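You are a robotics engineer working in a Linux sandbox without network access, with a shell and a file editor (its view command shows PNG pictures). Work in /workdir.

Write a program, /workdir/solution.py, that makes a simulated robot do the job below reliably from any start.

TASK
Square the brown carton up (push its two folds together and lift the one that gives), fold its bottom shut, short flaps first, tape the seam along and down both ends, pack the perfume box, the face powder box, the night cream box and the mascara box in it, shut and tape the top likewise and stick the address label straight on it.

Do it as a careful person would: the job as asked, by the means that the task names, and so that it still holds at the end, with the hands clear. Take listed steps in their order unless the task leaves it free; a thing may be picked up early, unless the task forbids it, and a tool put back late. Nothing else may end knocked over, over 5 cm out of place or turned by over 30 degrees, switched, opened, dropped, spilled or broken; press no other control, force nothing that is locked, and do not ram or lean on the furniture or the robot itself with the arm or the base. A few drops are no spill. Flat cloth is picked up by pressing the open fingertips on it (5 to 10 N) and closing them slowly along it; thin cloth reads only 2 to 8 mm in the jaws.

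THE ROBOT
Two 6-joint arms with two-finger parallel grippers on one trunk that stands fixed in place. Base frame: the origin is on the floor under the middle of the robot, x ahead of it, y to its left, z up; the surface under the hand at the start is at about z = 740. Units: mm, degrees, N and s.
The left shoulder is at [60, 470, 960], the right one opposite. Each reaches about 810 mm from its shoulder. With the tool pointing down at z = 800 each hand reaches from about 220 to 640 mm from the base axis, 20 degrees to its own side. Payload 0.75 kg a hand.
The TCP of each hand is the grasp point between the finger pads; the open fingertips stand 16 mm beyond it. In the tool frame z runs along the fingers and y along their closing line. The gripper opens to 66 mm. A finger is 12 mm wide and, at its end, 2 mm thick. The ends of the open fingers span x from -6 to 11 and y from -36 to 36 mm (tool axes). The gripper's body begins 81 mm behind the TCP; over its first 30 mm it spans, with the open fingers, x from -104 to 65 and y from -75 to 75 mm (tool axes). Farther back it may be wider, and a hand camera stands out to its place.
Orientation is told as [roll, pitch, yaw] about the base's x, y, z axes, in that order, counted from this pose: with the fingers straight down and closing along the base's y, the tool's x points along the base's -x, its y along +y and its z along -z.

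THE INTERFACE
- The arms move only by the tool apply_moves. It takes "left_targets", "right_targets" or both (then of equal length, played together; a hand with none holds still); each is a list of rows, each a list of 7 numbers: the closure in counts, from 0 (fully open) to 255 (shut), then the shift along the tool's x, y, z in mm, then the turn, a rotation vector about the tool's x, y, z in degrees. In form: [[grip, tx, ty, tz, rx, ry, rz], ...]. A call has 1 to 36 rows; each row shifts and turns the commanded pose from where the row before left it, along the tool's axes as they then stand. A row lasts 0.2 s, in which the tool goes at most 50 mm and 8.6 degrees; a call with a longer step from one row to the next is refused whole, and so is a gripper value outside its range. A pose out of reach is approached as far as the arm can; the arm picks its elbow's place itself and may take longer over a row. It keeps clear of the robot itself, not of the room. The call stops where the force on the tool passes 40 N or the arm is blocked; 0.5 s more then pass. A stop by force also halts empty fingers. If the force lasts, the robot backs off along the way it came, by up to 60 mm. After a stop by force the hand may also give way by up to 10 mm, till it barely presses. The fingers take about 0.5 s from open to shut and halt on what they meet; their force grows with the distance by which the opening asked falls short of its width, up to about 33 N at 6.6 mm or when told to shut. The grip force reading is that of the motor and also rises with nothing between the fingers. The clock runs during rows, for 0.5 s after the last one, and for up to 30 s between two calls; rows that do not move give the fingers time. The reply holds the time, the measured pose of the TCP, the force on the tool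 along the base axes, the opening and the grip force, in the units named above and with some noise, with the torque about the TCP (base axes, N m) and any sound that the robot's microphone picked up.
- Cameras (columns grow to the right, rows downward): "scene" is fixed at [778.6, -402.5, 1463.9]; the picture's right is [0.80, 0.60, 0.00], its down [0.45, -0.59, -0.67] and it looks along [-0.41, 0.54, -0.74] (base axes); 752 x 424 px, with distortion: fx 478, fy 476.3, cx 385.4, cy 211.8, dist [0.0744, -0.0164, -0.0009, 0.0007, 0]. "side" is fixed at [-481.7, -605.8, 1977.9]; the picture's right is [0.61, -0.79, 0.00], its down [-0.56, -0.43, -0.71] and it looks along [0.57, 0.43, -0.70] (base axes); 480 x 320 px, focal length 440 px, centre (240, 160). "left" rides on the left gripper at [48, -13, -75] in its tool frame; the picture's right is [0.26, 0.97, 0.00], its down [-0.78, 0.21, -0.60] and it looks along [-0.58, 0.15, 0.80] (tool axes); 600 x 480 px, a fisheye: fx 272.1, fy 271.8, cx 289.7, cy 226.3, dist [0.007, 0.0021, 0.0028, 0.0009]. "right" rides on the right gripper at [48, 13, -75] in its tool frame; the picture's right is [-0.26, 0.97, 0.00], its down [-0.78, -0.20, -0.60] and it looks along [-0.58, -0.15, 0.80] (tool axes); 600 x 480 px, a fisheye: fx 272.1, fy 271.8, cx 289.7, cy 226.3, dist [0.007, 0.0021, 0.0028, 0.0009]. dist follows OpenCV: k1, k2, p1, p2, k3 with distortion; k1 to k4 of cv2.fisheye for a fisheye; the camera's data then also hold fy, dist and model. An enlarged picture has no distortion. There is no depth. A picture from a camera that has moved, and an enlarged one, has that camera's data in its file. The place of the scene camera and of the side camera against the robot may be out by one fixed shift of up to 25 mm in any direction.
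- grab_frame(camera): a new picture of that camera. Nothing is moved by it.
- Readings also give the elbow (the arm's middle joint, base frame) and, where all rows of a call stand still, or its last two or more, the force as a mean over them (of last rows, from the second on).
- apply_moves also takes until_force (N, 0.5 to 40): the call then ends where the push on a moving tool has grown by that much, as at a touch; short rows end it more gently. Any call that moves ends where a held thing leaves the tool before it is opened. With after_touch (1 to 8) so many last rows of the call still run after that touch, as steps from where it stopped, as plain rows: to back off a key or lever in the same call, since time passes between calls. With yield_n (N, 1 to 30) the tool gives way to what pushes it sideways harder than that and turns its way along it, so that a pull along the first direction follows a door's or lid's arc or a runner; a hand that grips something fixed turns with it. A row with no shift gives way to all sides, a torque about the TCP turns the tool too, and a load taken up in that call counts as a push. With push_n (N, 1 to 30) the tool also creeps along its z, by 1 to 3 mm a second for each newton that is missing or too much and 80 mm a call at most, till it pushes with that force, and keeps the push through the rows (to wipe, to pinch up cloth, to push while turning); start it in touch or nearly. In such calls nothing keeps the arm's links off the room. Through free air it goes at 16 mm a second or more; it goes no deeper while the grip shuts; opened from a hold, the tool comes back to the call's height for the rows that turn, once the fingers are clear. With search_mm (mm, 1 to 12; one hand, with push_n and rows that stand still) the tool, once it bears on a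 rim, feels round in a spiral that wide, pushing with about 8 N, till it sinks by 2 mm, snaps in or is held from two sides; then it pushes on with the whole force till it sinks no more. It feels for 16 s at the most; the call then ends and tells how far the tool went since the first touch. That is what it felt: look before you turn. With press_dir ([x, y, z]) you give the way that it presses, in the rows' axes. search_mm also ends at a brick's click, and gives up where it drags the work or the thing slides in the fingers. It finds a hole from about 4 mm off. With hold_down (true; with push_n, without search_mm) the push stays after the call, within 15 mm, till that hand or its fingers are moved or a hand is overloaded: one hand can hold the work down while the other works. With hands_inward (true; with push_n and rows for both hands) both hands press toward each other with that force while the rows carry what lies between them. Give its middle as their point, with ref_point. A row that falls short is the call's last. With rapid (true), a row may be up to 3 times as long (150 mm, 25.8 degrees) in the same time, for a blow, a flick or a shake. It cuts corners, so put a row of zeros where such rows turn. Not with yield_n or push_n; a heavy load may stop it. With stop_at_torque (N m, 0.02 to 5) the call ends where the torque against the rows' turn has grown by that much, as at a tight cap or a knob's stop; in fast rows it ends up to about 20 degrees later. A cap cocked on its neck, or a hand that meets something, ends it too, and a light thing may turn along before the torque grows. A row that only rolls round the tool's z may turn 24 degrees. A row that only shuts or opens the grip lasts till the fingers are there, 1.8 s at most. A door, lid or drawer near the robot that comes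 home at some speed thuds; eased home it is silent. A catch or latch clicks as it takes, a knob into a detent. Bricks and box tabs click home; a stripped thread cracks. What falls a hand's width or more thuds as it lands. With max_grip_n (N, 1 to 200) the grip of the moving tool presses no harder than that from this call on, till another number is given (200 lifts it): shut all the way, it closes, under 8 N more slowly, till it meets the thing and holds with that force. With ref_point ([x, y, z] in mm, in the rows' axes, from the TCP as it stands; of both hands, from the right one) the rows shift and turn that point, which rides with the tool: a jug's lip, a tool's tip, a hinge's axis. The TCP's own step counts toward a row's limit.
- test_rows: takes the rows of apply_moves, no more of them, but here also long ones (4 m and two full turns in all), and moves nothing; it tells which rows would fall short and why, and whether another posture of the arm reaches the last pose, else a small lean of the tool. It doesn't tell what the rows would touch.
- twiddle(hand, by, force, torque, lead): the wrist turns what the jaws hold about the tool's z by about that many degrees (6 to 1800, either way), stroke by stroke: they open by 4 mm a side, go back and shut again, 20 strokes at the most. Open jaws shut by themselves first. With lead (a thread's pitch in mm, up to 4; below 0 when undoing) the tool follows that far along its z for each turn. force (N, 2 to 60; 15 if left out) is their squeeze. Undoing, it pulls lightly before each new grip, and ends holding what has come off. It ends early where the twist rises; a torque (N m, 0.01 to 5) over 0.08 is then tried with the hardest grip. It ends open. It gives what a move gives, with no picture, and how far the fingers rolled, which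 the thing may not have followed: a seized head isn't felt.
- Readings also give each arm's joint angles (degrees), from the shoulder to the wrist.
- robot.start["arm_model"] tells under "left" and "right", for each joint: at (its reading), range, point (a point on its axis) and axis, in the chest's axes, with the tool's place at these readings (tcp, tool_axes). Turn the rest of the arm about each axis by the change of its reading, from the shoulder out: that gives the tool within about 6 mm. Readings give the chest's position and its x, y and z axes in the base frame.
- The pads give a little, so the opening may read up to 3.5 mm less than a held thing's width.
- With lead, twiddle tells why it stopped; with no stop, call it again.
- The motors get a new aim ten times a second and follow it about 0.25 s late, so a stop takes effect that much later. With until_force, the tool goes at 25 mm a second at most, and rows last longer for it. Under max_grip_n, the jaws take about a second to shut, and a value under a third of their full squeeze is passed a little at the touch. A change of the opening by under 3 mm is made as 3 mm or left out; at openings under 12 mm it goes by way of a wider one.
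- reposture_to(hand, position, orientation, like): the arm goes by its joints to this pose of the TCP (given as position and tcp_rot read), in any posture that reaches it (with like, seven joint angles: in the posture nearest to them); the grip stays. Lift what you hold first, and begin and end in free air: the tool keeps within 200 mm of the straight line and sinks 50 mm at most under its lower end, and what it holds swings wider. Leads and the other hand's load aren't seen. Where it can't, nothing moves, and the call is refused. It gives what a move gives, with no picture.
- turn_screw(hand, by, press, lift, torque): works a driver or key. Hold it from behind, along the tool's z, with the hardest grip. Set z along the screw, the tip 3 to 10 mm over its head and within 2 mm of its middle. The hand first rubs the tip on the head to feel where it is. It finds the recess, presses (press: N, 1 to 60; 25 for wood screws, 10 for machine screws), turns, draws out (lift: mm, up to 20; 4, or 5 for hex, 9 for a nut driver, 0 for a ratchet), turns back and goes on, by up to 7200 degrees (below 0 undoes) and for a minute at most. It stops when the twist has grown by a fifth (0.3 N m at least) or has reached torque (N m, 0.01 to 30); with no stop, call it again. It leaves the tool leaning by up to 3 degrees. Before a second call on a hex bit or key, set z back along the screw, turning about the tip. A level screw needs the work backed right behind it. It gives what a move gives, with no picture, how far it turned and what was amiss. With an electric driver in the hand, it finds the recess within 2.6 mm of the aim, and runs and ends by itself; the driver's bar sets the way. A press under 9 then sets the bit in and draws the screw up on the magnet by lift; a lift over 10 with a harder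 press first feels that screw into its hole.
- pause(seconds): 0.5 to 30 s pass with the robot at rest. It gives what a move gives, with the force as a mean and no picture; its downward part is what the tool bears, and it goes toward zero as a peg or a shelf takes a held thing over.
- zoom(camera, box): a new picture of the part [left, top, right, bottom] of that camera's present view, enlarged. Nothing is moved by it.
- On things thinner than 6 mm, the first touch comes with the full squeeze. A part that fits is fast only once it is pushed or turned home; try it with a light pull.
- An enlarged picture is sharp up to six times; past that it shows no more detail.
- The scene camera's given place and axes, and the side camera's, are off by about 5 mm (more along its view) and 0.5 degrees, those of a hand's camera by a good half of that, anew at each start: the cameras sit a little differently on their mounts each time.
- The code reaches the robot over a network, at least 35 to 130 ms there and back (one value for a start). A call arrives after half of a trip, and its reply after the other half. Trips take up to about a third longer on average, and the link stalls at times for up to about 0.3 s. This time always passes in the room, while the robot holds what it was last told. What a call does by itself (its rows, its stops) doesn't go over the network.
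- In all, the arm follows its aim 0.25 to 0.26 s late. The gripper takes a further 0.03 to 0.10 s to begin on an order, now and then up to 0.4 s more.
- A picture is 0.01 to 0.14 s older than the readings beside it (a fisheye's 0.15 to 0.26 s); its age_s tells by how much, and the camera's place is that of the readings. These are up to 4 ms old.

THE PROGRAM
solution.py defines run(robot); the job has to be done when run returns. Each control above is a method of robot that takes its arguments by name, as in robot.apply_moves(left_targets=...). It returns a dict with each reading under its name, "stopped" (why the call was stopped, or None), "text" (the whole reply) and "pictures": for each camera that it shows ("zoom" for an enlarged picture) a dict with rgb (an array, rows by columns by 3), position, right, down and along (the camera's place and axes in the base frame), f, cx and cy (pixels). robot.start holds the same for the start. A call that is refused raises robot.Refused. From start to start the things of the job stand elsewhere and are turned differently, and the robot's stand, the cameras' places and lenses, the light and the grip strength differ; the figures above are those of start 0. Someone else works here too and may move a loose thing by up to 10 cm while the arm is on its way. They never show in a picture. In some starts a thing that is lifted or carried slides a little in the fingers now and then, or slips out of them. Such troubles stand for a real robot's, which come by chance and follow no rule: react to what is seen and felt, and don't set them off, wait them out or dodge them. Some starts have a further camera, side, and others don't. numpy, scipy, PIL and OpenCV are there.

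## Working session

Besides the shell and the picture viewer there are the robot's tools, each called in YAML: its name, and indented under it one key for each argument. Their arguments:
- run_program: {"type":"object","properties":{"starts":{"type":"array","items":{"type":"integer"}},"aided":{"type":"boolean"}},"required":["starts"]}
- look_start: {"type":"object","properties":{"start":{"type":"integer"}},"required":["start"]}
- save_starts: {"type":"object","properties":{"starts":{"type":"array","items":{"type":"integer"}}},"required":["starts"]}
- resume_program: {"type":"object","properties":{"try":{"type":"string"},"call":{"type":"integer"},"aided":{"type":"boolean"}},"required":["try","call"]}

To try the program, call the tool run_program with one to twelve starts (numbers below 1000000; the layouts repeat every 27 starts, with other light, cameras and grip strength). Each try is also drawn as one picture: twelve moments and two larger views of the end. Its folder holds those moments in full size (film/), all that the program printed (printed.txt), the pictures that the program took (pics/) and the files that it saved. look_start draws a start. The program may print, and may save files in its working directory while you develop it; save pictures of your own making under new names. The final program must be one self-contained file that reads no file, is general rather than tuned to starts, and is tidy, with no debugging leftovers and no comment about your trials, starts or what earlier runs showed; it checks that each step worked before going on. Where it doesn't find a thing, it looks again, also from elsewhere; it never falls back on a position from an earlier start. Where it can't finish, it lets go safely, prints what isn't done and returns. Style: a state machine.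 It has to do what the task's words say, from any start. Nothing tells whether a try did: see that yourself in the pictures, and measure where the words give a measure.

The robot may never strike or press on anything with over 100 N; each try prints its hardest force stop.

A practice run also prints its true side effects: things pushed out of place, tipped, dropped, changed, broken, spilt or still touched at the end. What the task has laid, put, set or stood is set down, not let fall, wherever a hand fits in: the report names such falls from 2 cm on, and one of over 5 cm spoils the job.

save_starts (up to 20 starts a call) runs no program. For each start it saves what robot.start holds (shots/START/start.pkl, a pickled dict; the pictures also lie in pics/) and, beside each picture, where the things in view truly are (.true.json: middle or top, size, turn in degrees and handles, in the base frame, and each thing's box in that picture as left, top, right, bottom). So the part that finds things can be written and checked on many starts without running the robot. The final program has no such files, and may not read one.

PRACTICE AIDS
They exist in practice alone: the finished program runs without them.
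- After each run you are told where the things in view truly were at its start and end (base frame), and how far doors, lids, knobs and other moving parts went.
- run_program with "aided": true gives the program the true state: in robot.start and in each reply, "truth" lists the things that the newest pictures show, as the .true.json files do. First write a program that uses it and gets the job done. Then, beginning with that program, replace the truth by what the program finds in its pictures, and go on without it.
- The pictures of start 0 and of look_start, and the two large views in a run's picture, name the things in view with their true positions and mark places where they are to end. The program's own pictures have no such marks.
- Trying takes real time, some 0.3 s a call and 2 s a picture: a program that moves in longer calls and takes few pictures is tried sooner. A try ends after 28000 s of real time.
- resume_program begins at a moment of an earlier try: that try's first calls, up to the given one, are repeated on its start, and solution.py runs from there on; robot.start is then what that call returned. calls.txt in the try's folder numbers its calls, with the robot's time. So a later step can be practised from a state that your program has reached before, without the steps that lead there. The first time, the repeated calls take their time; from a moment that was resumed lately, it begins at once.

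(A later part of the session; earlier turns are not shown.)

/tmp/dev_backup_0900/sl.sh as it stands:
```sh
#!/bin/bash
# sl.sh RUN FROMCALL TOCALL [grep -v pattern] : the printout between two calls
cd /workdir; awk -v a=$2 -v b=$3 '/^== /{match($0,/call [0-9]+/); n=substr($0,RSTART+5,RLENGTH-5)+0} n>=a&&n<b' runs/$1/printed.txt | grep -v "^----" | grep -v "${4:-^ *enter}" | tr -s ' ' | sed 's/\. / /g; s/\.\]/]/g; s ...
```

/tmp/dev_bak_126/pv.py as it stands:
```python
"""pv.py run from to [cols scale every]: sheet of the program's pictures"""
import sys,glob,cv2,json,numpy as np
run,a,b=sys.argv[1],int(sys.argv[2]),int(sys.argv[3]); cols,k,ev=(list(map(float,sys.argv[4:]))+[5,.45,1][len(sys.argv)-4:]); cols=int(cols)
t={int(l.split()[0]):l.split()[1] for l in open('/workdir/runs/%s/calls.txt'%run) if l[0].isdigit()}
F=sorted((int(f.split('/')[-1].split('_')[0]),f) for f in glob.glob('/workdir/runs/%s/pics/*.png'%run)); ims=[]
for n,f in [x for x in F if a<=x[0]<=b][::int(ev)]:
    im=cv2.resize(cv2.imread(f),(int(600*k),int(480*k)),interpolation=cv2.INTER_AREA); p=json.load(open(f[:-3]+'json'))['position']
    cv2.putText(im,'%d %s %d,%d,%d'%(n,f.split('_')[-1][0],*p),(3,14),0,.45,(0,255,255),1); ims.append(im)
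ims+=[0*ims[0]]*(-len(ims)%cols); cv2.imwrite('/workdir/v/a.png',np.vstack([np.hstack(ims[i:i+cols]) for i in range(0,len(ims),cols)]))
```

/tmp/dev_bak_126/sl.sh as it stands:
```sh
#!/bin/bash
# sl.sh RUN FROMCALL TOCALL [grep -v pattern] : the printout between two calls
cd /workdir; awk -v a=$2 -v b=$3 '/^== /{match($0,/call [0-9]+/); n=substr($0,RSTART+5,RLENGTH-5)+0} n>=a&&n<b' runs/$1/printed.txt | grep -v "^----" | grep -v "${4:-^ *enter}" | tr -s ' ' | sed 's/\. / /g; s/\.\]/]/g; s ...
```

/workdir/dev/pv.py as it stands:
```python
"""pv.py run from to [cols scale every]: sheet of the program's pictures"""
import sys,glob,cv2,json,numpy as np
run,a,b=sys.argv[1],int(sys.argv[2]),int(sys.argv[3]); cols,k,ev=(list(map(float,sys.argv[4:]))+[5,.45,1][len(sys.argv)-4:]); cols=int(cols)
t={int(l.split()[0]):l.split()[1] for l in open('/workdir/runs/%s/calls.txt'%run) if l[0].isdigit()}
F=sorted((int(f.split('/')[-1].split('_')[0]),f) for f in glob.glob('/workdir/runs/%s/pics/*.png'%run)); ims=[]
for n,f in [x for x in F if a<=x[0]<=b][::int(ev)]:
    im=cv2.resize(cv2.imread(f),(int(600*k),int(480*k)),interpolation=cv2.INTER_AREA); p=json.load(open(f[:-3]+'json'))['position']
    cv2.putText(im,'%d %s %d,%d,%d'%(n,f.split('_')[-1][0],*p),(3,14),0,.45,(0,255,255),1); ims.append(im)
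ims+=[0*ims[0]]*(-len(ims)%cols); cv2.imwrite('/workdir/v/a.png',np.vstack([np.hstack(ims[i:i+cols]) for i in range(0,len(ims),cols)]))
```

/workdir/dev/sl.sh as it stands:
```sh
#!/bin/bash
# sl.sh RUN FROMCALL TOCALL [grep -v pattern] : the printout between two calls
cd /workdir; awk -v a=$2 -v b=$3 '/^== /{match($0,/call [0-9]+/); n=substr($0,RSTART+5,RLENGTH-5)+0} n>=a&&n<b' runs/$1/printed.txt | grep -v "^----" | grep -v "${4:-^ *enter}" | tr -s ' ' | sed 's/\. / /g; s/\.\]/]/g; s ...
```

```bash
cd /workdir; sed -n 95,426p dev/core.py; cat dev/snap.py dev/offjob.py
```

```text
        Q = rot(v)
        return Pose(vec(about) + Q @ (self.p - vec(about)), Q @ self.R)

    def toward(self, o, t):
        return Pose(self.p + t * (o.p - self.p), rot(t * rotvec(o.R @ self.R.T)) @ self.R)

    def gap(self, o):
        return np.linalg.norm(o.p - self.p), np.linalg.norm(rotvec(o.R @ self.R.T))


# ---------------------------------------------------------------- arms

class Arm:
    """One arm: kinematics, its joints' give and friction, and where it was last told to be."""

    JOINTS = [0, 1, 3, 4, 5, 6]
    GIVE = vec(0.68, 0.22, 0.2, 0.9, 0.45, 4.8)          # degrees per N m

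    def __init__(self, name, start):
        m, chest = start["arm_model"][name], vec(start["chest position"])
        self.name, self.side = name, 1 if name == "left" else -1
        self.at = vec(m["at"])[self.JOINTS]
        self.limits = vec(m["range"])[self.JOINTS]
        self.points = vec(m["point"])[self.JOINTS] + chest
        self.axes = np.array([unit(m["axis"][i]) for i in self.JOINTS])
        u, _, vt = np.linalg.svd(vec(m["tool_axes"]).T)
        self.home = Pose(vec(m["tcp"]) + chest, u @ vt)
        self.lengths = np.linalg.norm(np.diff([*self.points[[1, 2, 4]], self.home.p], axis=0), axis=1)
        self.offset = np.zeros(6)    # true joint angles less those read
        self.skew = np.zeros(6)      # how the camera sits off its given place
        self.table_tone = vec(-0.26, 0.03, 5.05)
        self.load = NO_LOAD
        self.grip = 0
        self.friction = vec(0.1, 0.65, 0.39, 0.14, 0.17, 0.17)      # degrees by which a moving joint trails
        self.lag = np.zeros(6)      # the way each joint last moved
        self.trim = np.zeros(6)
        self.read(start)
        self.guess_aim()
        self.q_goal = self.q + self.offset

    def chain(self, q):
        R, t, points, axes = np.eye(3), np.zeros(3), np.empty((6, 3)), np.empty((6, 3))
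        turn = self.axes * np.radians(q - self.at)[:, None]
        for i in range(6):
            points[i], axes[i] = R @ self.points[i] + t, R @ self.axes[i]
            R = R @ cv2.Rodrigues(turn[i])[0]
            t = points[i] - R @ self.points[i]
        return Pose(R @ self.home.p + t, R @ self.home.R), points, axes

    def fk(self, q):
        return self.chain(q)[0]

    def ik(self, goal, q, rounds=40):
        """Joint angles for a pose, from a first guess, and by how much they miss it."""
        q = vec(q)
        for _ in range(rounds):
            pose, points, axes = self.chain(q)
            e = np.concatenate([goal.p - pose.p, 200 * np.radians(rotvec(goal.R @ pose.R.T))])
            if e @ e < 0.002:
                break
            J = np.vstack([np.cross(axes, pose.p - points).T, 200 * axes.T])
            d = np.degrees(J.T @ np.linalg.solve(J @ J.T + 30 * np.eye(6), e))
            q = np.clip(q + d * min(1, 20 / np.abs(d).max()), *self.limits.T)
        return q, np.linalg.norm(e)

    def wrist(self, goal):
        """From the shoulder to the wrist, for this pose of the tool."""
        return goal.back(self.lengths[2]).p - self.points[1]

    def slack(self, goal):
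        """How much reach is left at this pose, before the elbow is straight or the shoulder on its stop."""
        (a, b, _), w = self.lengths, self.wrist(goal)
        lowest = 78.7 - (self.limits[1, 1] - 3)
        elbow = a * vec(cosd(lowest), sind(lowest))
        far = b - np.linalg.norm((np.hypot(*w[:2]), w[2]) - elbow) if w[2] < elbow[1] else np.inf
        return min(a + b - np.linalg.norm(w), far)

    def postures(self, goal):
        """The joint angles that reach a pose with the elbow up: one set for each way of the wrist."""
        (a, b, _), w = self.lengths, self.wrist(goal)
        d = np.linalg.norm(w)
        if not 80 < d < a + b - 1:
            return []
        rise = np.degrees(np.arcsin(w[2] / d))
        upper = rise + np.degrees(np.arccos((a * a + d * d - b * b) / (2 * a * d)))
        fore = rise - np.degrees(np.arccos((b * b + d * d - a * a) / (2 * b * d)))
        heading = np.degrees(np.arctan2(w[1], w[0]))
        M = (rot(heading * EZ) @ rot(-fore * EY)).T @ goal.R @ rot(-90 * EY)
        roll, pitch, twist = np.degrees([np.arctan2(M[1, 0], -M[2, 0]), np.arccos(np.clip(M[0, 0], -1, 1)),
                                         np.arctan2(M[0, 1], M[0, 2])])
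        out = []
        for sign, half in ((1, 0), (-1, 180)):
            q = vec(-self.side * heading, 78.7 - upper, 11.3 + upper - fore,
                    wrap(half - self.side * roll), sign * pitch, wrap(half - self.side * twist))
            if np.all(q > self.limits[:, 0]) and np.all(q < self.limits[:, 1]):
                out.append(q)
        return out

    def follow(self, poses, q):
        """The joint angles along a path, beginning near q; None if the arm cannot follow it."""
        out = []
        for pose in poses:
            q_new, miss = self.ik(pose, q, 12)
            if miss > 1 or (out and np.abs(q_new - q).max() > 25):
                return None
            q = q_new
            out.append(q)
        return np.array(out)

    def entries(self, poses):
        """The ways in which the arm can follow a path, the one with the least swing first."""
        ways = [self.follow(poses, q) for q in self.postures(poses[0]) if not self.laden or q[4] * self.q_goal[4] > 0]
        ways = [w for w in ways if w is not None and np.abs(w[:, 4]).min() > STRETCHED + 2
                and np.all(np.abs(vec(w, w - self.offset) - self.limits.mean(1)) < np.ptp(self.limits, axis=1) / 2 - 3)]
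        return sorted(ways, key=lambda w: np.abs(w[0] - self.q_goal).sum() + np.abs(np.diff(w, axis=0)).sum())

    def courses(self, ways, spare=8):
        """The same for straight legs through these poses, if they leave so much reach to spare."""
        return self.entries(dense(ways)) if all(self.slack(pose) > spare for pose in ways) else []

    @property
    def laden(self):
        """Whether the load is so heavy that the wrist has to keep its way of bending, and the hand its tilt."""
        return self.load[0] > 0

    def read(self, reply):
        n = self.name
        turn = Rotation.from_euler("xyz", reply[n + "_tcp_rot"], degrees=True).as_matrix()
        self.reading = Pose(reply[n + "_position"], turn @ TOOL_DOWN)
        self.q = self.ik(self.reading, vec(reply[n + "_joint angles"])[self.JOINTS], 3)[0]
        self.width = reply[n + "_width"]
        self.force = vec(reply.get(n + "_mean force", reply[n + "_contact_force"]))
        self.moment = vec(reply[n + "_moment"])

    @property
    def pose(self):
        """Where the tool truly is."""
        return self.fk(self.q + self.offset)

    def sag(self, q, push=None):
        """How far the joints give under the arm's weight, its load and a push of the tool."""
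        pose, P, axes = self.chain(q)
        weights = [(0.4 * P[1] + 0.6 * P[2], 0.48, 2), (0.4 * P[2] + 0.6 * P[3], 0.2, 3),
                   (0.4 * P[3] + 0.6 * P[4], 0.25, 4), (P[5], 0.07, 5), (pose.back(110).p, 0.42, 6),
                   (pose @ self.load[1], self.load[0], 6)]
        forces = [(at, -9.81 * kg * EZ, n) for at, kg, n in weights]
        if push is not None:
            forces.append((pose @ push[1], -vec(push[0]), 6))
        torque = np.zeros(6)
        for at, f, n in forces:
            torque[:n] += np.sum(axes[:n] * np.cross(at - P[:n], f), 1) / 1000
        return self.GIVE * torque

    def solve(self, track):
        """The joint angles for a track of poses or joint angles, from where the arm is."""
        q, out = self.q_goal, []
        for goal in track:
            q, miss = self.ik(goal, q) if isinstance(goal, Pose) else (goal, 0)
            if miss > 6:
                raise Trouble("the %s arm does not reach %s" % (self.name, goal.p.round()))
            out.append(q)
        return out

    def rows(self, angles, grips, pushes):
        """Rows that take the true arm through these joint angles; notes the new aim."""
        q, rows = self.q_goal, []
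        for q_new, grip, push in zip(angles, grips, pushes):
            self.lag = np.clip(self.lag + (q_new - q) / 0.12, -1, 1)
            q = q_new
            self.q_aim = q - self.offset - self.sag(q, push) + self.friction * self.lag + self.trim
            aim = self.fk(self.q_aim)
            step = self.aim.inv() @ aim
            shift, turn = step.p, rotvec(step.R)
            scale = min(1, 49.5 / max(np.linalg.norm(shift), 1e-6), 8.5 / max(np.linalg.norm(turn), 1e-6))
            self.aim = self.aim @ Pose(shift * scale, rot(turn * scale))
            self.grip = self.grip if grip is None else grip
            rows.append([int(self.grip)] + (np.r_[shift, turn] * scale).tolist())
        self.q_goal = q
        return rows

    def learn(self):
        """After a move through free air, put what is left of the miss down to trim and friction."""
        miss = self.q_goal - self.offset - self.q
        if np.abs(miss).max() < 2.5:
            print("   learn", self.name, (miss * 100).round(), self.lag, (self.trim * 100).round(), (self.friction * 100).round()) if LOUD else 0  # DEV
            moved = np.abs(self.lag) == 1
            self.trim = np.clip(self.trim + 0.5 * miss * moved, -1.5, 1.5)
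            self.friction = np.clip(self.friction + 0.25 * miss * moved * self.lag, 0, 1.5)
            self.lag = np.where(np.abs(miss) > 0.05, np.sign(miss), self.lag)

    def guess_aim(self):
        """Work out the aim from the force that the motors report."""
        pose, P, axes = self.chain(self.q)
        torque = np.sum(axes * (np.cross(pose.p - P, self.force) / 1000 + self.moment), 1)
        self.q_aim = self.q - self.sag(self.q) - self.GIVE * torque
        self.aim = self.fk(self.q_aim)
        self.q_goal, self.lag = self.q + self.offset, np.zeros(6)

    @property
    def goal(self):
        """Where the tool was last sent."""
        return self.fk(self.q_goal)


def sample(start, ways, step, turn=6.0):
    """Poses along straight legs through the ways, at most so far apart."""
    out = []
    for way in ways:
        mm, deg = start.gap(way)
        n = max(1, int(np.ceil(max(mm / step, deg / turn))))
        out += [start.toward(way, (i + 1) / n) for i in range(n)]
        start = way
    return out


def dense(ways, step=25.0):
    return [ways[0]] + sample(ways[0], ways[1:], step, 8.0)


class Rig:
    """Both arms, moved in true coordinates."""

    def __init__(self, robot):
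        self.robot = robot
        self.left, self.right = Arm("left", robot.start), Arm("right", robot.start)
        self.arms = (self.left, self.right)
        self.heard = Counter()

    def note(self, reply):
        for line in reply["text"].splitlines():
            if line.startswith("heard"):
                self.heard.update(re.findall("[a-z]+", line))
        for arm in self.arms:
            arm.read(reply)
        return reply

    def send(self, **arguments):
        stopped = self.note(self.robot.apply_moves(**arguments))["stopped"]
        if stopped:
            self.regain(stopped, *self.arms)

    def play(self, tracks, grips=None, pushes=None, free=False, **options):
        """Play lists of poses, one pose a row, on one or both arms."""
        n = max(len(t) for t in tracks.values())

        def padded(items):
            items = items if isinstance(items, list) else [items]
            return items + items[-1:] * (n - len(items))

        angles = {arm: arm.solve(padded(track)) for arm, track in tracks.items()}
        rows = {arm: arm.rows(qs, padded((grips or {}).get(arm)), padded((pushes or {}).get(arm)))
                for arm, qs in angles.items()}
        for i in range(0, n, 36):
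            targets = {arm.name + "_targets": r[i:i + 36] for arm, r in rows.items()}
            self.send(**targets, **options)
        if free:
            for arm in tracks:
                arm.learn()

    def regain(self, why, *arms):
        """After a stop, find out what these arms now aim at."""
        self.note(self.robot.pause(seconds=0.8))
        for arm in arms:
            arm.guess_aim()
        raise Trouble(why) if "left the tool" in why else Stopped(why)

    def move(self, arm, *ways, step=30.0, turn=6.0, grip=None, push=None, **options):
        self.play({arm: sample(arm.goal, ways, step, turn)}, {arm: grip}, {arm: push}, **options)

    def move_all(self, ways, step=30.0, turn=6.0, **options):
        self.play({arm: sample(arm.goal, way, step, turn) for arm, way in ways.items()}, **options)

    def settle(self, goals, within=1.0):
        """Go to these poses in free air and take out what the joints' friction leaves."""
        for _ in range(4):
            self.move_all({arm: [goal] for arm, goal in goals.items()}, 15.0, free=True)
            if all(arm.pose.gap(goal)[0] < within for arm, goal in goals.items()):
                break
        for arm in goals:
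            self.confirm(arm, 12)

    def swing(self, arm, q, grip=None):
        """Go to these joint angles, all joints turning evenly."""
        line = np.linspace(arm.q_goal, q, 41)
        stretched = np.flatnonzero(np.abs(line[:, 4]) < STRETCHED)
        if len(stretched):
            first, last = line[np.clip(stretched[[0, -1]] + (-1, 1), 0, 40)]
            self.glide(arm, first, grip)
            for stop in np.linspace(first, last, int(np.abs(last - first).max() / 60) + 2)[1:]:
                self.reposture(arm, stop)
        self.glide(arm, q, grip)

    def glide(self, arm, q, grip):
        n = int(np.abs(q - arm.q_goal).sum() / 3) + 2
        track, last = [], arm.q_goal
        for t in np.linspace(0, 1, n)[1:]:
            here = arm.q_goal + t * (q - arm.q_goal)
            mm, deg = arm.fk(last).gap(arm.fk(here))
            if mm > 25 or deg > 4.5 or np.abs(here - last).max() > 5 or t == 1:
                track.append(here)
                last = here
        self.play({arm: track}, {arm: grip}, free=True)
        self.confirm(arm)

    def reposture(self, arm, q):
        """Take the wrist through its stretched position, where rows would stall."""
        arm.rows([q], [None], [None])
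        arm.aim = arm.fk(arm.q_aim)
        turn = Rotation.from_matrix(arm.aim.R @ TOOL_DOWN).as_euler("xyz", degrees=True)
        try:
            self.note(self.robot.reposture_to(hand=arm.name, position=arm.aim.p.tolist(), orientation=turn.tolist(),
                                              like=np.insert(arm.q_aim, 2, 0).tolist()))
        except self.robot.Refused as why:
            self.regain(str(why), arm)
        self.confirm(arm)

    def confirm(self, arm, within=20.0):
        mm, deg = arm.pose.gap(arm.goal)
        if mm > within or deg > 12 or np.abs(arm.q + arm.offset - arm.q_goal).max() > 20:
            self.regain("the %s arm is not where it was sent" % arm.name, arm)

    def set_grip(self, grips, force=200):
        """Open or shut the fingers, pressing no harder than the force."""
        for arm, grip in grips.items():
            arm.grip = grip
        rows = {arm.name + "_targets": [[int(grip), 0, 0, 0, 0, 0, 0]] for arm, grip in grips.items()}
        self.send(**rows, max_grip_n=force)


def opening(width):
    """The grip value for an opening in mm."""
    return round(255 * (1 - min(width, 66) / 66))
"""offline: job=snap('118_start39',447); for n,state in snaps(run)"""
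exec(open('/workdir/dev/ol.py').read())
class _D:
    class Refused(Exception): pass
DEV=_D()
class SceneView: pass
Sight.__setstate__=lambda s,v:None
class Loader(pickle.Unpickler):
    def persistent_load(s,k): return globals()[k]
def snaps(run): return [pickle.load(open(f,'rb'))[0:3:2] for f in sorted(glob.glob('/workdir/runs/%s/snap_*.key'%run),key=lambda f:int(f.split('_')[-1][:-4]))]
def snap(run,n): return Loader(open('/workdir/runs/%s/snap_%03d.job'%(run,n),'rb')).load()
"""offline job from a recorded survey: job=offjob('073_start6')"""
exec(open('/workdir/dev/ol.py').read())
def offjob(run):
    S,A=shots(run,'survey')
    class RB: start=pickle.load(open('/workdir/shots/%d/start.pkl'%(int(run.split('start')[1])%27),'rb'))
    j=Job(RB)
    for a in j.rig.arms: a.offset,a.skew=A[a.name].offset,A[a.name].skew; a.q_goal=PARK.copy()
    for s in S: s.place()
    j.flat=vec(list(map(float,[l for l in open('/workdir/runs/%s/printed.txt'%run) if l.startswith('flat')][0].split('[')[1].split(']')[0].split())))
    j.sights=S; j.room.blocks.update(things=None,poster=None); j.find_things(); return j
def topview(j,extra=()):
    P=level((150,-500),(650,1250),2.,TABLE+10); im=np.full(P.shape[:2]+(3,),200,np.uint8); im[P[...,0]<j.plan.edge]=120
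    for n,b in j.room.blocks.items():
        if n!='table': im[(b.distance(P.reshape(-1,3))<0).reshape(P.shape[:2])]={'carton':(90,150,200),'gun':(0,0,200),'feeder':(40,40,40),'clutter':(0,120,0)}.get(n,(200,0,200))
    px=lambda p:tuple(np.int32((vec(p[:2])-(150,-500))/2)[::-1].tolist())
    for b in j.plan.busy:
        if b[2]-b[3]<TABLE+45: cv2.circle(im,px(b),0,(255,0,0),-1)
    for x,(a,b) in [(j.plan.station,(100,70)),(j.plan.square,(116,170))]+list(extra): cv2.polylines(im,[np.int32([px(lying(x)@(u*a,v*b,0)) for u,v in((1,1),(1,-1),(-1,-1),(-1,1))])],True,(0,255,255),1)
    return im[::-1,::-1].copy()
```

```bash
cd /workdir; W=190 dev/sl.sh 128_start167 900 1560 "^ *enter\|^ G " | head -90; grep -h " best" runs/128_start173/printed.txt | head -3;  grep -h " best" runs/128_start167/printed.txt | head -3
```

```text
== shut_lid (call 906, 1566 s)
 route right 474
 R held moved [2 3 -0] [0 0 -0] bt=90 ft=90 lt=90 rt=90 l [-1 2 -1] F[3 -4 -2] w0.0 r [3 1 1] F[1 -0 15] w65.9
 carton [365 150.2 25.8 90.3 90.4 90 90.1 90 ] 0.95 [0.3 0.3 0.2 0.3 1.6 3 1.5 3 ]
 true-seen [2.3 1.8 -0.3] [-0.3 -0.2 -0.3] bb=90 bt=90 bw=90 ft=90 lt=90 lw=90 rb=90 rt=90 rw=90
== take_gun (call 938, 1636 s)
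 gun [3.2 -4.3 -1.5] 0.98
== start_tape (call 954, 1663 s)
 G (-116 5 80 4 0) seen (-112 -11 5 80) true (-115 -13 1 79) F 2.1 -0.1 w 19.2 slip (0 4 -18 -2) 89
 G (-116 5 80 7 0) seen (-119 -8 6 78) true (-116 -5 0 78) F 4.4 -0.1 w 19.7 slip (0 6 -20 3) 85 rip
 G (-116 5 80 7 0) seen (-118 2 5 78) true (-114 2 -1 79) F 5.4 0.1 w 20.8 slip (0 6 -20 6) 85 snap, rip, snap, rip
 G (-116 11 80 7 2) seen (-121 0 13 78) true (-114 1 7 79) F 5.6 1.4 w 21.1 slip (0 7 -21 8) 84 snap, rip
 G (-116 24 80 7 2) seen (-119 1 26 78) true (-113 1 20 79) F 5.2 1.1 w 21.3 slip (0 5 -20 8) 84 rip
 G (-116 39 80 7 3) seen (-120 -1 41 78) true (-114 0 35 79) F 5.2 2.3 w 21.3 slip (0 7 -21 8) 82 rip
 G (-116 52 80 2 3) seen (-124 -4 57 78) true (-112 -2 50 81) F 2.2 0.9 w 19.7 slip (0 7 -21 6) 65
 G (-114 70 80 0 3) seen (-119 -18 74 79) true (-99 -15 64 84) F 0.1 1.5 w 18.9 slip (0 10 -29 5) 58
 G (-98 68 80 1 1) seen (-95 -1 68 81) true (-77 3 60 85) F 0.3 0.8 w 18.9 slip (0 13 -30 4) 71
 G (-94 62 80 2 -4) seen (-81 -4 68 84) true (-71 4 59 86) F 0.9 -6.2 w 18.9 slip (0 12 -30 2) 83 rip
 G (-82 62 80 2 -6) seen (-76 -3 69 82) true (-66 4 60 83) F 1.1 -8.5 w 18.9 slip (0 13 -30 1) 88
== run_tape (call 999, 1707 s)
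 G (-60 62 78 2 -6) seen (-57 -1 69 79) true (-48 5 60 81) F 1.6 -8.6 w 18.9 slip (0 13 -30 1) 88 rip
 G (-35 62 74 2 -6) seen (-30 10 69 75) true (-35 5 59 73) F 1.8 -8.3 w 19.2 slip (0 8 -26 0) 58 rip
 G (-10 62 67 2 -6) seen (-16 12 68 65) true (-20 8 60 64) F 2.2 -7.4 w 19.2 slip (0 8 -23 1) 51 rip
 G (15 62 58 2 -6) seen (10 7 68 56) true (9 5 60 56) F 1.8 -7.2 w 19.4 slip (0 6 -21 3) 69 rip
 G (40 62 49 2 -6) seen (42 -36 69 48) true (38 3 59 48) F 1.1 -6.8 w 19.7 slip (0 1 -30 3) 53 rip
 G (60 62 41 2 -6) seen (61 2 65 41) true (56 30 60 40) F 1.1 -6.6 w 20.0 slip (0 1 -30 3) 50
 G (78 62 32 2 -6) seen (79 -23 65 32) true (72 28 60 31) F 1.3 -6.2 w 20.0 slip (0 5 -39 4) 57
 G (95 62 24 2 -6) seen (95 47 70 22) true (92 52 59 23) F 0.9 -6.0 w 20.0 slip (0 8 -26 6) 68
 G (99 62 22 2 0) seen (111 17 66 24) true (111 19 53 26) F -0.7 -0.9 w 18.9 slip (0 8 -22 3) 88
 G (120 62 20 1 0) seen (126 0 64 22) true (134 4 40 28) F -0.8 0.1 w 19.2 slip (0 11 -22 3) 67
 G (120 41 20 0 -2) seen (129 -2 31 25) true (128 0 18 27) F -1.0 -1.4 w 19.2 slip (0 9 -21 -1) 66
 G (116 39 20 -7 -2) seen (117 0 24 23) true (118 2 9 26) F -5.5 -0.2 w 20.2 slip (0 10 -21 -4) 79 snap, rip
 G (116 32 20 -7 -2) seen (121 0 19 25) true (117 2 10 26) F -6.5 -0.5 w 20.5 slip (0 9 -20 -7) 85
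 G (116 25 20 -7 -2) seen (123 0 11 25) true (118 2 5 25) F -6.7 -0.8 w 20.5 slip (0 9 -20 -8) 87 rip
 G (116 5 20 -2 0) seen (124 -1 10 25) true (116 1 6 24) F -1.8 -0.2 w 20.8 slip (0 9 -20 -8) 82
 G (118 8 45 -2 0) seen (121 -2 15 48) true (119 -1 5 48) F 0.5 0.4 w 20.5 slip (1 9 -20 -8) 93
 G (124 11 62 -2 0) seen (128 -2 22 64) true (123 -1 13 63) F -0.8 0.7 w 20.0 slip (1 9 -21 -7) 93
 G (156 19 62 0 0) seen (167 -1 34 65) true (154 -2 27 62) F -0.1 -0.8 w 19.2 slip (1 8 -21 -7) 83
 heard Counter({'heard': 12, 'rip': 11, 'snap': 2})
== put_gun_back (call 1058, 1778 s)
== check_tape (call 1068, 1798 s)
 carton [363.9 150 25.7 90.4 91.8 90.2 92 90 ] 0.98 [0.3 0.2 0.2 0.3 2.2 2.9 2.2 3 ]
 true-seen [2.4 2.5 1.2] [-1.3 0.9 -0.3] ft=90 rt=90 rw=90
 tape 14 12 12 14 73 72 74 74 73 73 74 73 75 3 2 0 3 28 34 32
check_tape: the tape does not run all the way
 T [365 153 789] hd 25.4 up 1.00 ft=90 rt=90 rw=90 snap
== back_off (call 1095, 1850 s)
== press_left_flap (call 1096, 1851 s)
 carton [364 149.8 25.7 90.4 89.4 90.5 95.3 90 ] 0.97 [0.2 0.2 0.2 0.3 7.9 2.9 7 3 ]
 true-seen [2.4 2.7 1.2] [-1.3 0.9 -0.3] ft=90 rt=90 rw=90
== shut_lid (call 1117, 1889 s)
 R held moved [9 -24 -0] [-0 0 7] bt=90 ft=90 lt=90 lw=90 rt=90 l [1 3 -3] F[2 -4 -2] w0.0 r [2 2 1] F[-2 -0 16] w65.9
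 carton [382.2 128.3 33.4 90.1 90.4 90 89.9 90 ] 0.98 [0.3 0.3 0.2 0.3 1.7 3 1.5 3 ]
 true-seen [2.2 2.7 -0.4] [-0 0 -0.3] bt=90 bw=90 ft=90 lt=90 lw=90 rt=90 rw=90
== take_gun (call 1135, 1926 s)
 gun [7.3 -4.6 1.7] 0.98
== start_tape (call 1149, 1951 s)
 G (-116 5 80 4 0) seen (-126 -7 6 77) true (-115 3 3 79) F 4.0 -0.3 w 19.4 slip (0 4 -7 3) 83
 G (-116 5 80 7 0) seen (-125 -11 5 77) true (-115 0 -1 78) F 5.4 0.5 w 21.1 slip (-1 5 -12 7) 80
 G (-116 5 80 7 0) seen (-122 -3 4 78) true (-114 8 -2 79) F 5.4 0.5 w 21.3 slip (-1 4 -13 8) 88 rip
 G (-116 11 80 7 2) seen (-121 0 11 78) true (-115 11 6 78) F 5.6 1.9 w 21.3 slip (-1 4 -13 8) 84 snap, rip
 G (-116 24 80 7 2) seen (-123 1 24 77) true (-114 13 19 78) F 5.4 2.1 w 21.6 slip (-1 6 -14 9) 86 rip
 G (-116 39 80 7 3) seen (-125 2 40 77) true (-116 14 34 78) F 5.5 2.7 w 21.6 slip (-1 7 -15 9) 82 rip
 G (-116 52 80 2 3) seen (-132 -5 53 76) true (-114 5 44 80) F 3.0 2.6 w 20.0 slip (-1 5 -17 7) 76
 G (-114 70 80 0 3) seen (-122 -4 71 78) true (-104 7 62 82) F 0.5 2.8 w 19.4 slip (-1 6 -19 5) 71
 G (-98 68 80 1 1) seen (-101 0 68 79) true (-84 9 60 83) F 1.0 0.9 w 19.4 slip (-1 7 -19 5) 74
 G (-94 62 80 2 -4) seen (-91 0 68 82) true (-74 7 60 85) F 1.4 -6.0 w 19.4 slip (-1 5 -17 4) 78 rip
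 G (-82 62 80 2 -6) seen (-73 1 68 82) true (-58 7 60 85) F 0.7 -8.1 w 19.2 slip (-1 5 -17 4) 87 rip
== run_tape (call 1194, 1999 s)
 G (-60 62 78 2 -6) seen (-65 -52 75 80) true (-57 -49 56 82) F 5.1 -8.8 w 21.1 slip (-1 5 -32 0) 94 snap
 G (-35 62 74 2 -6) seen (-30 -3 74 73) true (-26 -2 61 75) F 2.9 -10.9 w 21.1 slip (-1 5 -32 -1) 81 rip
 G (-10 62 67 2 -6) seen (-4 1 70 66) true (-20 2 60 61) F 2.1 -9.1 w 21.3 slip (-1 5 -32 -1) 50
 G (15 62 58 2 -6) seen (13 5 63 56) true (-9 8 59 50) F 2.8 -6.3 w 21.6 slip (-1 5 -32 -1) 50 rip
 G (40 62 49 2 -6) seen (44 4 60 49) true (21 10 60 42) F 2.0 -5.3 w 21.6 slip (-1 5 -32 -1) 50 rip
 G (60 62 41 2 -6) seen (64 0 56 42) true (40 7 60 35) F 1.4 -4.6 w 21.6 slip (-1 5 -32 -1) 50 rip
 G (78 62 32 2 -6) seen (82 2 53 34) true (60 9 60 27) F 0.5 -3.9 w 21.6 slip (-1 5 -32 -1) 50
 G (95 62 24 2 -6) seen (96 0 51 26) true (75 9 61 19) F 0.6 -3.4 w 21.6 slip (-1 5 -32 -1) 50
 G (99 62 22 2 0) seen (101 -2 59 22) true (88 4 58 19) F 1.8 -1.4 w 21.1 slip (-1 7 -32 -1) 73
 G (120 62 20 1 0) seen (123 1 56 20) true (113 6 54 19) F 0.5 -0.7 w 21.1 slip (-1 5 -31 -2) 84
 G (120 41 20 0 -2) seen (127 1 46 19) true (110 6 54 14) F -1.7 -5.4 w 21.1 slip (-2 5 -31 -3) 78 snap, rip
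 G (120 62 20 1 0) seen (134 5 45 22) true (124 5 43 21) F 0.8 0.5 w 21.1 slip (-2 5 -29 -6) 70
 G (120 41 20 0 -2) seen (132 0 22 24) true (119 1 24 21) F 0.1 -1.3 w 21.1 slip (-2 4 -28 -7) 67
 G (116 39 20 -7 -2) seen (126 13 19 24) true (121 16 10 25) F -5.5 -1.4 w 21.9 slip (-2 5 -24 -7) 75 rip
 G (116 32 20 -7 -2) seen (124 3 8 23) true (119 3 -1 24) F -5.0 -0.6 w 22.1 slip (-2 5 -24 -8) 80 rip, snap, rip
 G (116 25 20 -7 -2) seen (126 1 3 24) true (119 3 -3 24) F -5.0 -1.7 w 22.1 slip (-2 4 -24 -8) 82
 G (116 18 20 -7 -2) seen (125 0 -3 24) true (119 1 -11 24) F -5.0 -1.7 w 22.1 slip (-2 5 -24 -8) 81 rip
 G (116 5 20 -2 0) seen (126 -6 -8 24) true (119 -3 -15 24) F -0.0 -0.3 w 22.1 slip (-2 4 -24 -9) 83
 G (118 8 45 -2 0) seen (127 -2 -2 48) true (121 0 -11 47) F 1.9 -0.1 w 22.1 slip (-1 4 -24 -9) 87
 G (124 11 62 -2 0) seen (132 -3 6 64) true (126 -1 -4 63) F 0.3 -0.2 w 21.6 slip (-1 4 -24 -8) 94
 G (156 19 62 0 0) seen (172 1 13 65) true (159 2 5 62) F 1.0 0.2 w 20.8 slip (-1 3 -24 -8) 93
   best [365.  45.  22.] [ 42.  12. -11.  40. -13.] clutter
   best [490.  45.  -5.] [127.  35. 165.  11.  15.] feeder
   best [400.  45.  18.] [22. 33. 42.] feeder
   best [365. 150.  26.] [94. 73. -2. -7.  6.] clutter
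   best [450.  45. -10.] [139.  60. 237.   9.  15.] deck
   best [400. 135.  12.] [74. 20. 58.] gun
```

```bash
cd /workdir; python3 dev/pv.py 128_start167 945 1030 6 .42 1; ls runs/128_start167/pics | wc -l; grep -n "def gun_reds" -B12 -A14 dev/p_3see.py; grep -n "^def fit" -A48 dev/p_3see.py
```

```text
650
133:def fit(sights, shape, guess, spread, colour, reaches=(10, 6, 3), pitch=5.0, behind="table"):
134-    """Fit the numbers of shape(numbers), a list of blocks, to the pictures.
135-
136-    Returns them, the share of the visible outline that agrees, and their standard errors."""
137-    x, guess, spread = vec(guess), vec(guess), vec(spread)
138-    for reach in reaches:
139-        matches = [Match(s, shape(x), colour, reach, pitch, behind) for s in sights]
140-
141-        def residuals(x):
142-            c = corners(shape(x))
143-            return np.concatenate([softened(m.misses(c), reach / 3) / 3 for m in matches] + [(x - guess) / spread])
144-
145-        result = least_squares(residuals, x, x_scale=spread, diff_step=None, max_nfev=8, xtol=1e-4, ftol=1e-3)
146-        x = result.x
147-    misses = np.abs(np.concatenate([m.misses(corners(shape(x))) for m in matches]))
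148-    share = np.sum(misses < 2.2) / (len(misses) + sum(m.doubts for m in matches) + 3)
149-    return x, share, np.sqrt(np.diag(np.linalg.inv(result.jac.T @ result.jac)))
150-
151-
152-def scan(score, origin, pitch, size, yaws=range(0, 180, 6), ring=10.0):
153-    """The best place (x, y, yaw) and its worth for a rectangle on a map that is high inside it and low round it."""
154-    n = int(np.hypot(*size) / 2 / pitch + ring / pitch) + 1
155-    grid = np.stack(np.meshgrid(*[np.arange(-n, n + 1) * pitch] * 2, indexing="ij"), -1)
156-    best = (-np.inf, None)
157-    for yaw in yaws:
158-        out = (np.abs(grid @ rot(yaw * EZ)[:2, :2]) - vec(size) / 2).max(-1)
159-        inner, band = out < 0, (out > 2) & (out < 2 + ring)
160-        worth = cv2.filter2D(score, -1, np.float32(inner / inner.sum() - 0.5 * band / band.sum()), borderType=cv2.BORDER_CONSTANT)
161-        at = np.unravel_index(worth.argmax(), worth.shape)
162-        if worth[at] > best[0]:
163-            best = worth[at], vec(*(vec(origin[:2]) + pitch * vec(at)), yaw)
164-    return best[1], best[0]
165-
166-
167-def level(origin, extent, pitch, z):
168-    """A level grid of points."""
169-    x, y = np.meshgrid(*[o + np.arange(0, e, pitch) for o, e in zip(origin, extent)], indexing="ij")
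170-    return np.stack([x, y, np.full_like(x, z)], -1)
171-
172-
173-def lying(x, z=TABLE):
174-    """The pose of (x, y, yaw) at this height."""
175-    return Pose((x[0], x[1], z), rot(x[2] * EZ))
176-
177-
178-def place_of(pose):
179-    """The (x, y, yaw) of a level pose."""
180-    return vec(*pose.p[:2], np.degrees(np.arctan2(pose.R[1, 0], pose.R[0, 0])))
181-
```

View /workdir/v/a.png

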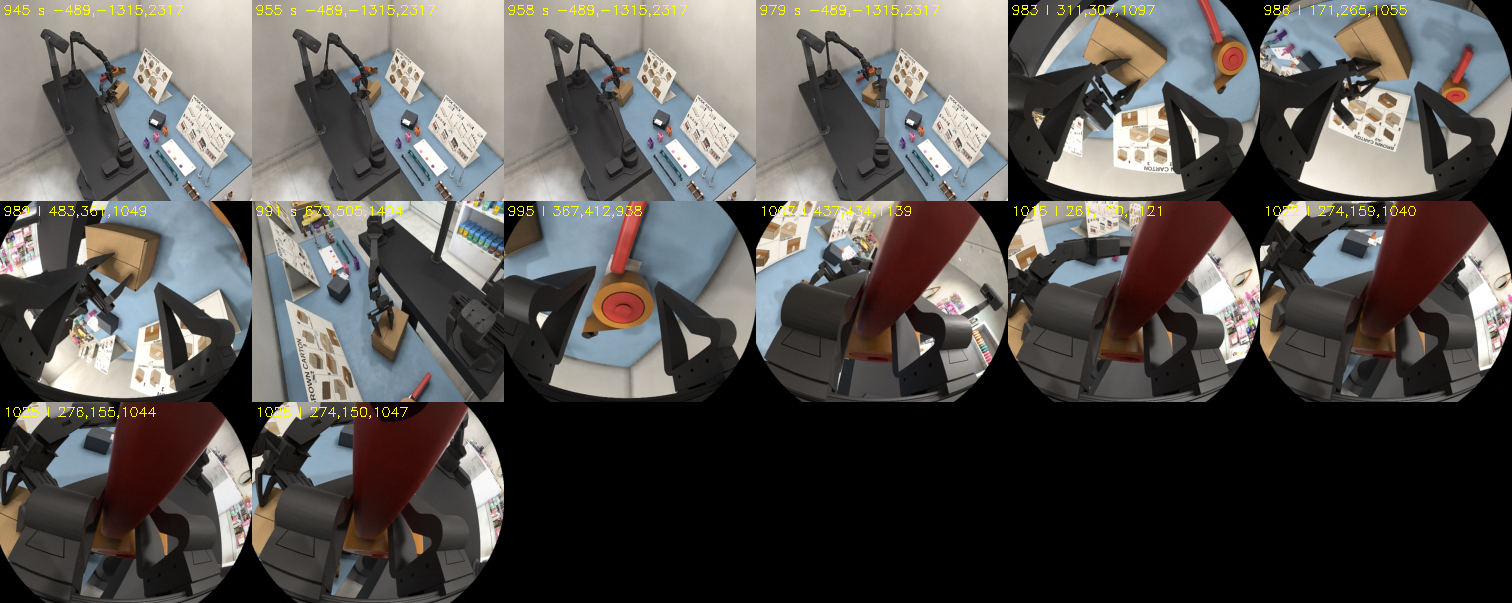

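```bash
cd /workdir; python3 dev/pv.py 128_start167 1058 1125 6 .42 1; grep -n "def gun_reds" -B22 -A14 dev/p_4scout.py; sed -n 1,132p dev/p_3see.py; cat dev/ol.py
```

```text
173-
174-def feeder_blocks(label):
175-    return [Block(lying(label, TABLE + 38) @ Pose((-66, 0, 0)), (110, 120, 76)), Block(lying(label, LABEL_Z), LABEL + (4, 4, 10))]
176-
177-
178-def find_label(sights, area):
179-    """Search the pictures for the label that hangs over the feeder's edge."""
180-    points = level(*area, 3.0, LABEL_Z)
181-    white, above, below = (np.mean([s.shows("white", points + z * EZ) for s in sights], 0) for z in (0, 45, -45))
182-    score = np.float32((white - np.maximum(above, below)) * solid(sights, points))
183-    best = None, 0.0
184-    for _ in range(6):
185-        guess, _ = scan(score, area[0], 3.0, LABEL[:2])
186-        score[Block(lying(guess, LABEL_Z), LABEL).distance(points) < 15] = 0
187-        place, share, _ = fit_label(sights, guess)
188-        for way in (place, place + (0, 0, 180)):
189-            body = feeder_blocks(way)[0].pose @ level((-40, -45), (81, 91), 10.0, 10)
190-            if solid(sights, body, 2).mean() > 0.9 and share > best[1]:
191-                best = way, share
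192-    return best
193-
194-
195:def gun_reds(pose):
196-    """The red parts of the tape gun: its rounded handle and the hub of its roll."""
197-    handle = [Block(pose @ Pose((4, 0, 0)), (128, *section)) for section in ((21.5, 23), (17, 31), (10, 34))]
198-    return handle + [Block(pose @ Pose((127, 27.2, 25), rot(a * EZ)), (75.6, 15, 0.5)) for a in np.arange(0, 180, 22.5)]
199-
200-
201-def gun_blocks(pose):
202-    return [Block(pose @ Pose((4, 0, -6)), (130, 24, 46)), Block(pose @ Pose((127, 27, 0)), (108, 108, 58)),
203-            Block(pose @ Pose((205, -10, 0), rot(-45 * EZ)), (100, 45, 58))]
204-
205-
206-def fit_gun(sights, guess, reaches=(10, 6, 3)):
207-    return fit(sights, lambda x: gun_reds(lying(x, GUN_Z)), guess, (10, 10, 6), "red", reaches, 4.0, "not red")
208-
209-


# ---------------------------------------------------------------- seeing

ANY = (-9, 9)
COLOURS = {    # ranges of warmth, greenness and brightness, as logarithms against the table's
    "table": ((-0.1, 0.1), (-0.05, 0.05), (-0.9, 0.35)),
    "card": ((0.55, 1.6), (-0.1, 0.2), (-1.6, 9)),
    "purple": ((-0.15, 0.33), (-9, -0.25), (-2, 9)),
    "pink": ((0.25, 0.75), (-0.55, -0.08), (-0.8, 9)),
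    "blue": ((-9, -0.25), (-0.25, 0.02), (-2, 9)),
    "grey": ((0.11, 0.5), (-0.1, 0.06), ANY),
    "white": ((0.13, 0.45), (-0.08, 0.05), (0.1, 9)),
    "red": ((0.75, 9), (-9, -0.22), (-2, 9)),
    "reddish": ((0.42, 9), (-9, -0.09), (-3, 9))}
CORNERS = vec([(x, y, z) for x in (-0.5, 0.5) for y in (-0.5, 0.5) for z in (-0.5, 0.5)])
EDGES = np.array([(i, i | bit) for i in range(8) for bit in (1, 2, 4) if not i & bit])


def corners(blocks):
    return np.vstack([b.pose @ (CORNERS * b.size) for b in blocks])


def hits(blocks, eye, points):
    """Which of the rays from the eye through these points meet a block."""
    met = np.zeros(len(points), bool)
    for b in blocks:
        start, way = (eye - b.pose.p) @ b.pose.R, (points - eye) @ b.pose.R + 1e-9
        t = (b.size / 2 * vec(-1, 1)[:, None, None] - start) / way
        met |= np.maximum(t.min(0).max(1), 0) < t.max(0).min(1)
    return met


class Sight(View):
    """A hand camera's picture, sorted by colour; its place follows the arm's calibration."""

    def __init__(self, picture, arm):
        super().__init__(picture)
        self.arm, self.q, self.mount = arm, arm.q, arm.reading.inv() @ self.pose
        self.rgb = cv2.GaussianBlur(self.rgb.astype(np.float32), (0, 0), 0.7)
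        tone = np.log(self.rgb + 4) @ np.float32([[1, -0.5, 1 / 3], [0, 1, 1 / 3], [-1, -0.5, 1 / 3]])
        bluish = cv2.inRange(tone, (-0.5, -0.04, 4.3), (-0.13, 0.09, 5.6)) > 0
        if bluish.mean() > 0.02:
            arm.table_tone = np.median(tone[bluish], 0)
        self.tone = tone - arm.table_tone.astype(np.float32)
        self.masks = {}
        self.hidden = np.zeros(self.rgb.shape[:2], np.uint8)
        for finger in (fingers(arm.width)[side::2, :3] for side in (0, 1)):
            outline = cv2.convexHull(np.int32(self.project(finger, self.mount)))
            cv2.polylines(cv2.fillConvexPoly(self.hidden, outline, 1), [outline], True, 1, 12)
        self.place()

    def place(self):
        mount = self.mount.turned(self.arm.skew[3:], self.mount.p).shifted(self.arm.skew[:3])
        self.pose = self.arm.fk(self.q + self.arm.offset) @ mount

    def mask(self, colour):
        """255 where the picture has this colour; "not table" is all but the table."""
        if colour.startswith("not "):
            return ~self.mask(colour[4:])
        if colour not in self.masks:
            self.masks[colour] = cv2.inRange(self.tone, *zip(*COLOURS[colour]))
        return self.masks[colour]

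    def shows(self, colour, points):
        return self.pick(self.mask(colour), self.project(points)) / np.float32(255)

    def rim(self, blocks, pitch):
        """Points on the blocks' outline as seen from here: (corner, corner, share) and the outward directions."""
        c = corners(blocks)
        ends = (EDGES + 8 * np.arange(len(blocks))[:, None, None]).reshape(-1, 2)
        counts = (np.linalg.norm(c[ends[:, 0]] - c[ends[:, 1]], axis=1) / pitch).astype(int)
        a, b = np.repeat(ends, counts, axis=0).T
        t = np.concatenate([(np.arange(n) + 0.5) / max(n, 1) for n in counts])[:, None]
        points = c[a] + t * (c[b] - c[a])
        side = np.cross(c[b] - c[a], points - self.pose.p)
        side /= np.linalg.norm(side, axis=1, keepdims=True) + 1e-9
        met = [hits(blocks, self.pose.p, points + d * side) for d in (-0.2, 0.2)]
        keep = met[0] != met[1]
        keep[keep] = ~hits(blocks, self.pose.p, points[keep] + (5 * np.where(met[0], 1, -1)[:, None] * side)[keep])
        return a[keep], b[keep], t[keep], (np.where(met[0], 1, -1)[:, None] * side)[keep]


class Match:
    """The edges that a picture shows near the outline of some blocks."""

    def __init__(self, sight, blocks, colour, reach, pitch=5.0, behind="table"):
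        a, b, t, outward = sight.rim(blocks, pitch)
        c = corners(blocks)
        points = c[a] + t * (c[b] - c[a])
        self.sight, self.doubts = sight, 0
        self.a, self.b, self.t, self.pixels, self.normals = a[:0], b[:0], t[:0], np.zeros((0, 2)), np.zeros((0, 2))
        if not len(a):
            return
        pixels = sight.project(points)
        per_mm = sight.project(points + outward) - pixels
        along = sight.project(points + 1e-3 * (c[b] - c[a])) - pixels
        normal = along[:, ::-1] * (1, -1) / (np.linalg.norm(along, axis=1, keepdims=True) + 1e-12)
        scale = np.sum(per_mm * normal, 1, keepdims=True)
        normal, scale = normal * np.sign(scale), np.abs(scale) + 1e-6
        steps = np.linspace(-1, 1, 41)
        line = pixels[:, None] + (np.maximum(reach * scale, 2.5) * steps)[..., None] * normal[:, None]

        def beside(image, px):
            return sight.pick(image, line + px * normal[:, None])

        inside, outside = beside(sight.mask(colour), -2.5), beside(sight.mask(behind), 3)
        step = np.linalg.norm(beside(sight.rgb, -1) - beside(sight.rgb, 1), axis=-1)
        strength = step * (inside > 127) * (outside > 127) * (1 - 0.5 * steps ** 2)
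        best = strength.argmax(1)
        near = step ** 4 * (np.abs(line - line[np.arange(len(a)), best][:, None]).max(-1) < 1.6) + 1e-9
        size = sight.rgb.shape[1::-1]
        seen = np.all((line[:, [0, -1]] > 4) & (line[:, [0, -1]] < vec(size) - 4), axis=(1, 2))
        seen &= sight.pick(sight.hidden, pixels) == 0
        found = seen & (strength.max(1) > 12)
        self.doubts = np.sum(seen & ~found & (beside(sight.mask(behind), -3)[:, 20] > 127))
        if not colour.startswith("not "):
            self.doubts += np.sum(seen & ~found & (beside(sight.mask(colour), 3)[:, 20] > 127))
        self.a, self.b, self.t = a[found], b[found], t[found]
        self.pixels = (np.sum(line * near[..., None], 1) / near.sum(1, keepdims=True))[found]
        self.normals = (normal / scale)[found]

    def misses(self, c):
        """How far, in mm, the outline of blocks with these corners lies outside the edges found."""
        return np.sum((self.sight.project(c[self.a] + self.t * (c[self.b] - c[self.a])) - self.pixels) * self.normals, 1)


def softened(misses, scale):
    """Residuals in which what lies far off counts little."""
    return np.sign(misses) * scale * np.sqrt(np.log1p((misses / scale) ** 2))


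"""offline: exec this, then S,A=shots('073_start12')"""
import pickle,sys,glob,time,json
exec(open('/workdir/dev/core.py').read())
for f in sorted(glob.glob('/workdir/dev/p_*.py')): exec(open(f).read())
np.set_printoptions(precision=1,suppress=True,linewidth=200)
def shots(run,state=None,n=None):
    d=pickle.load(open('/workdir/runs/%s/shots.pkl'%run,'rb')); st=pickle.load(open('/workdir/shots/%d/start.pkl'%(int(run.split('start')[1])%27),'rb'))
    A={k:Arm(k,d['start'] if 'arm_model' in d['start'] else st) for k in('left','right')}; S=[]
    for a,o in zip(A.values(),d['offs']): a.offset,a.skew=o
    for v in d['shots']:
        if (state and v['state']!=state) or (n and v['n'] not in n): continue
        a=A[v['arm']]; a.q=v['q']; a.reading=Pose(*v['reading']); a.table_tone=v['tone']; a.width=v['width']; rgb=cv2.imdecode(v['png'],1); x=Sight(dict(v['meta'],rgb=rgb),a); x.v=v; x.raw=rgb; x.T=v['truth']; x.tool=a.pose; S.append(x)
    return S,A
def alltruth(S):
    T={}
    for s in S: T.update(s.T)
    return T
def overlay(s,blocks,m=None,k=1.5):
    im=cv2.resize(s.raw[...,::-1],None,fx=k,fy=k,interpolation=cv2.INTER_CUBIC); a,b,t,_=s.rim(blocks,3); c=corners(blocks)
    for p in s.project(c[a]+t*(c[b]-c[a])): cv2.circle(im,tuple(np.int32((p+.5)*k-.5)),1,(255,255,0),-1)
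    if m is not None:
        for p in m.pixels: cv2.circle(im,tuple(np.int32((p+.5)*k-.5)),1,(0,255,0),-1)
    cv2.putText(im,str(s.v['n']),(3,14),0,.5,(0,255,255),1)
    return im
def ortho(v,F,u0,u1,v0,v1,S=3,step=20):
    u,w=np.meshgrid(np.arange(u0*S,u1*S)/S,np.arange(v1*S,v0*S,-1)/S)
    im=v.pick(v.raw,v.project(F@np.stack([u,w,0*u],-1)))[...,::-1].copy()
    for a in range(u0,u1,step): cv2.line(im,((a-u0)*S,0),((a-u0)*S,9999),(255,255,0),1); cv2.putText(im,str(a),((a-u0)*S,14),0,.35,(255,255,255))
    for a in range(v0,v1,step): cv2.line(im,(0,(v1-a)*S),(9999,(v1-a)*S),(255,255,0),1); cv2.putText(im,str(a),(4,(v1-a)*S),0,.35,(255,255,255))
    return im
def sheet(ims,cols,name='/workdir/v/a.png'):
    h,w=max(i.shape[0] for i in ims),max(i.shape[1] for i in ims); ims=[np.pad(i,((0,h-i.shape[0]),(0,w-i.shape[1]),(0,0))) for i in ims]; ims+=[0*ims[0]]*(-len(ims)%cols)
    cv2.imwrite(name,np.vstack([np.hstack(ims[i:i+cols]) for i in range(0,len(ims),cols)]))
```

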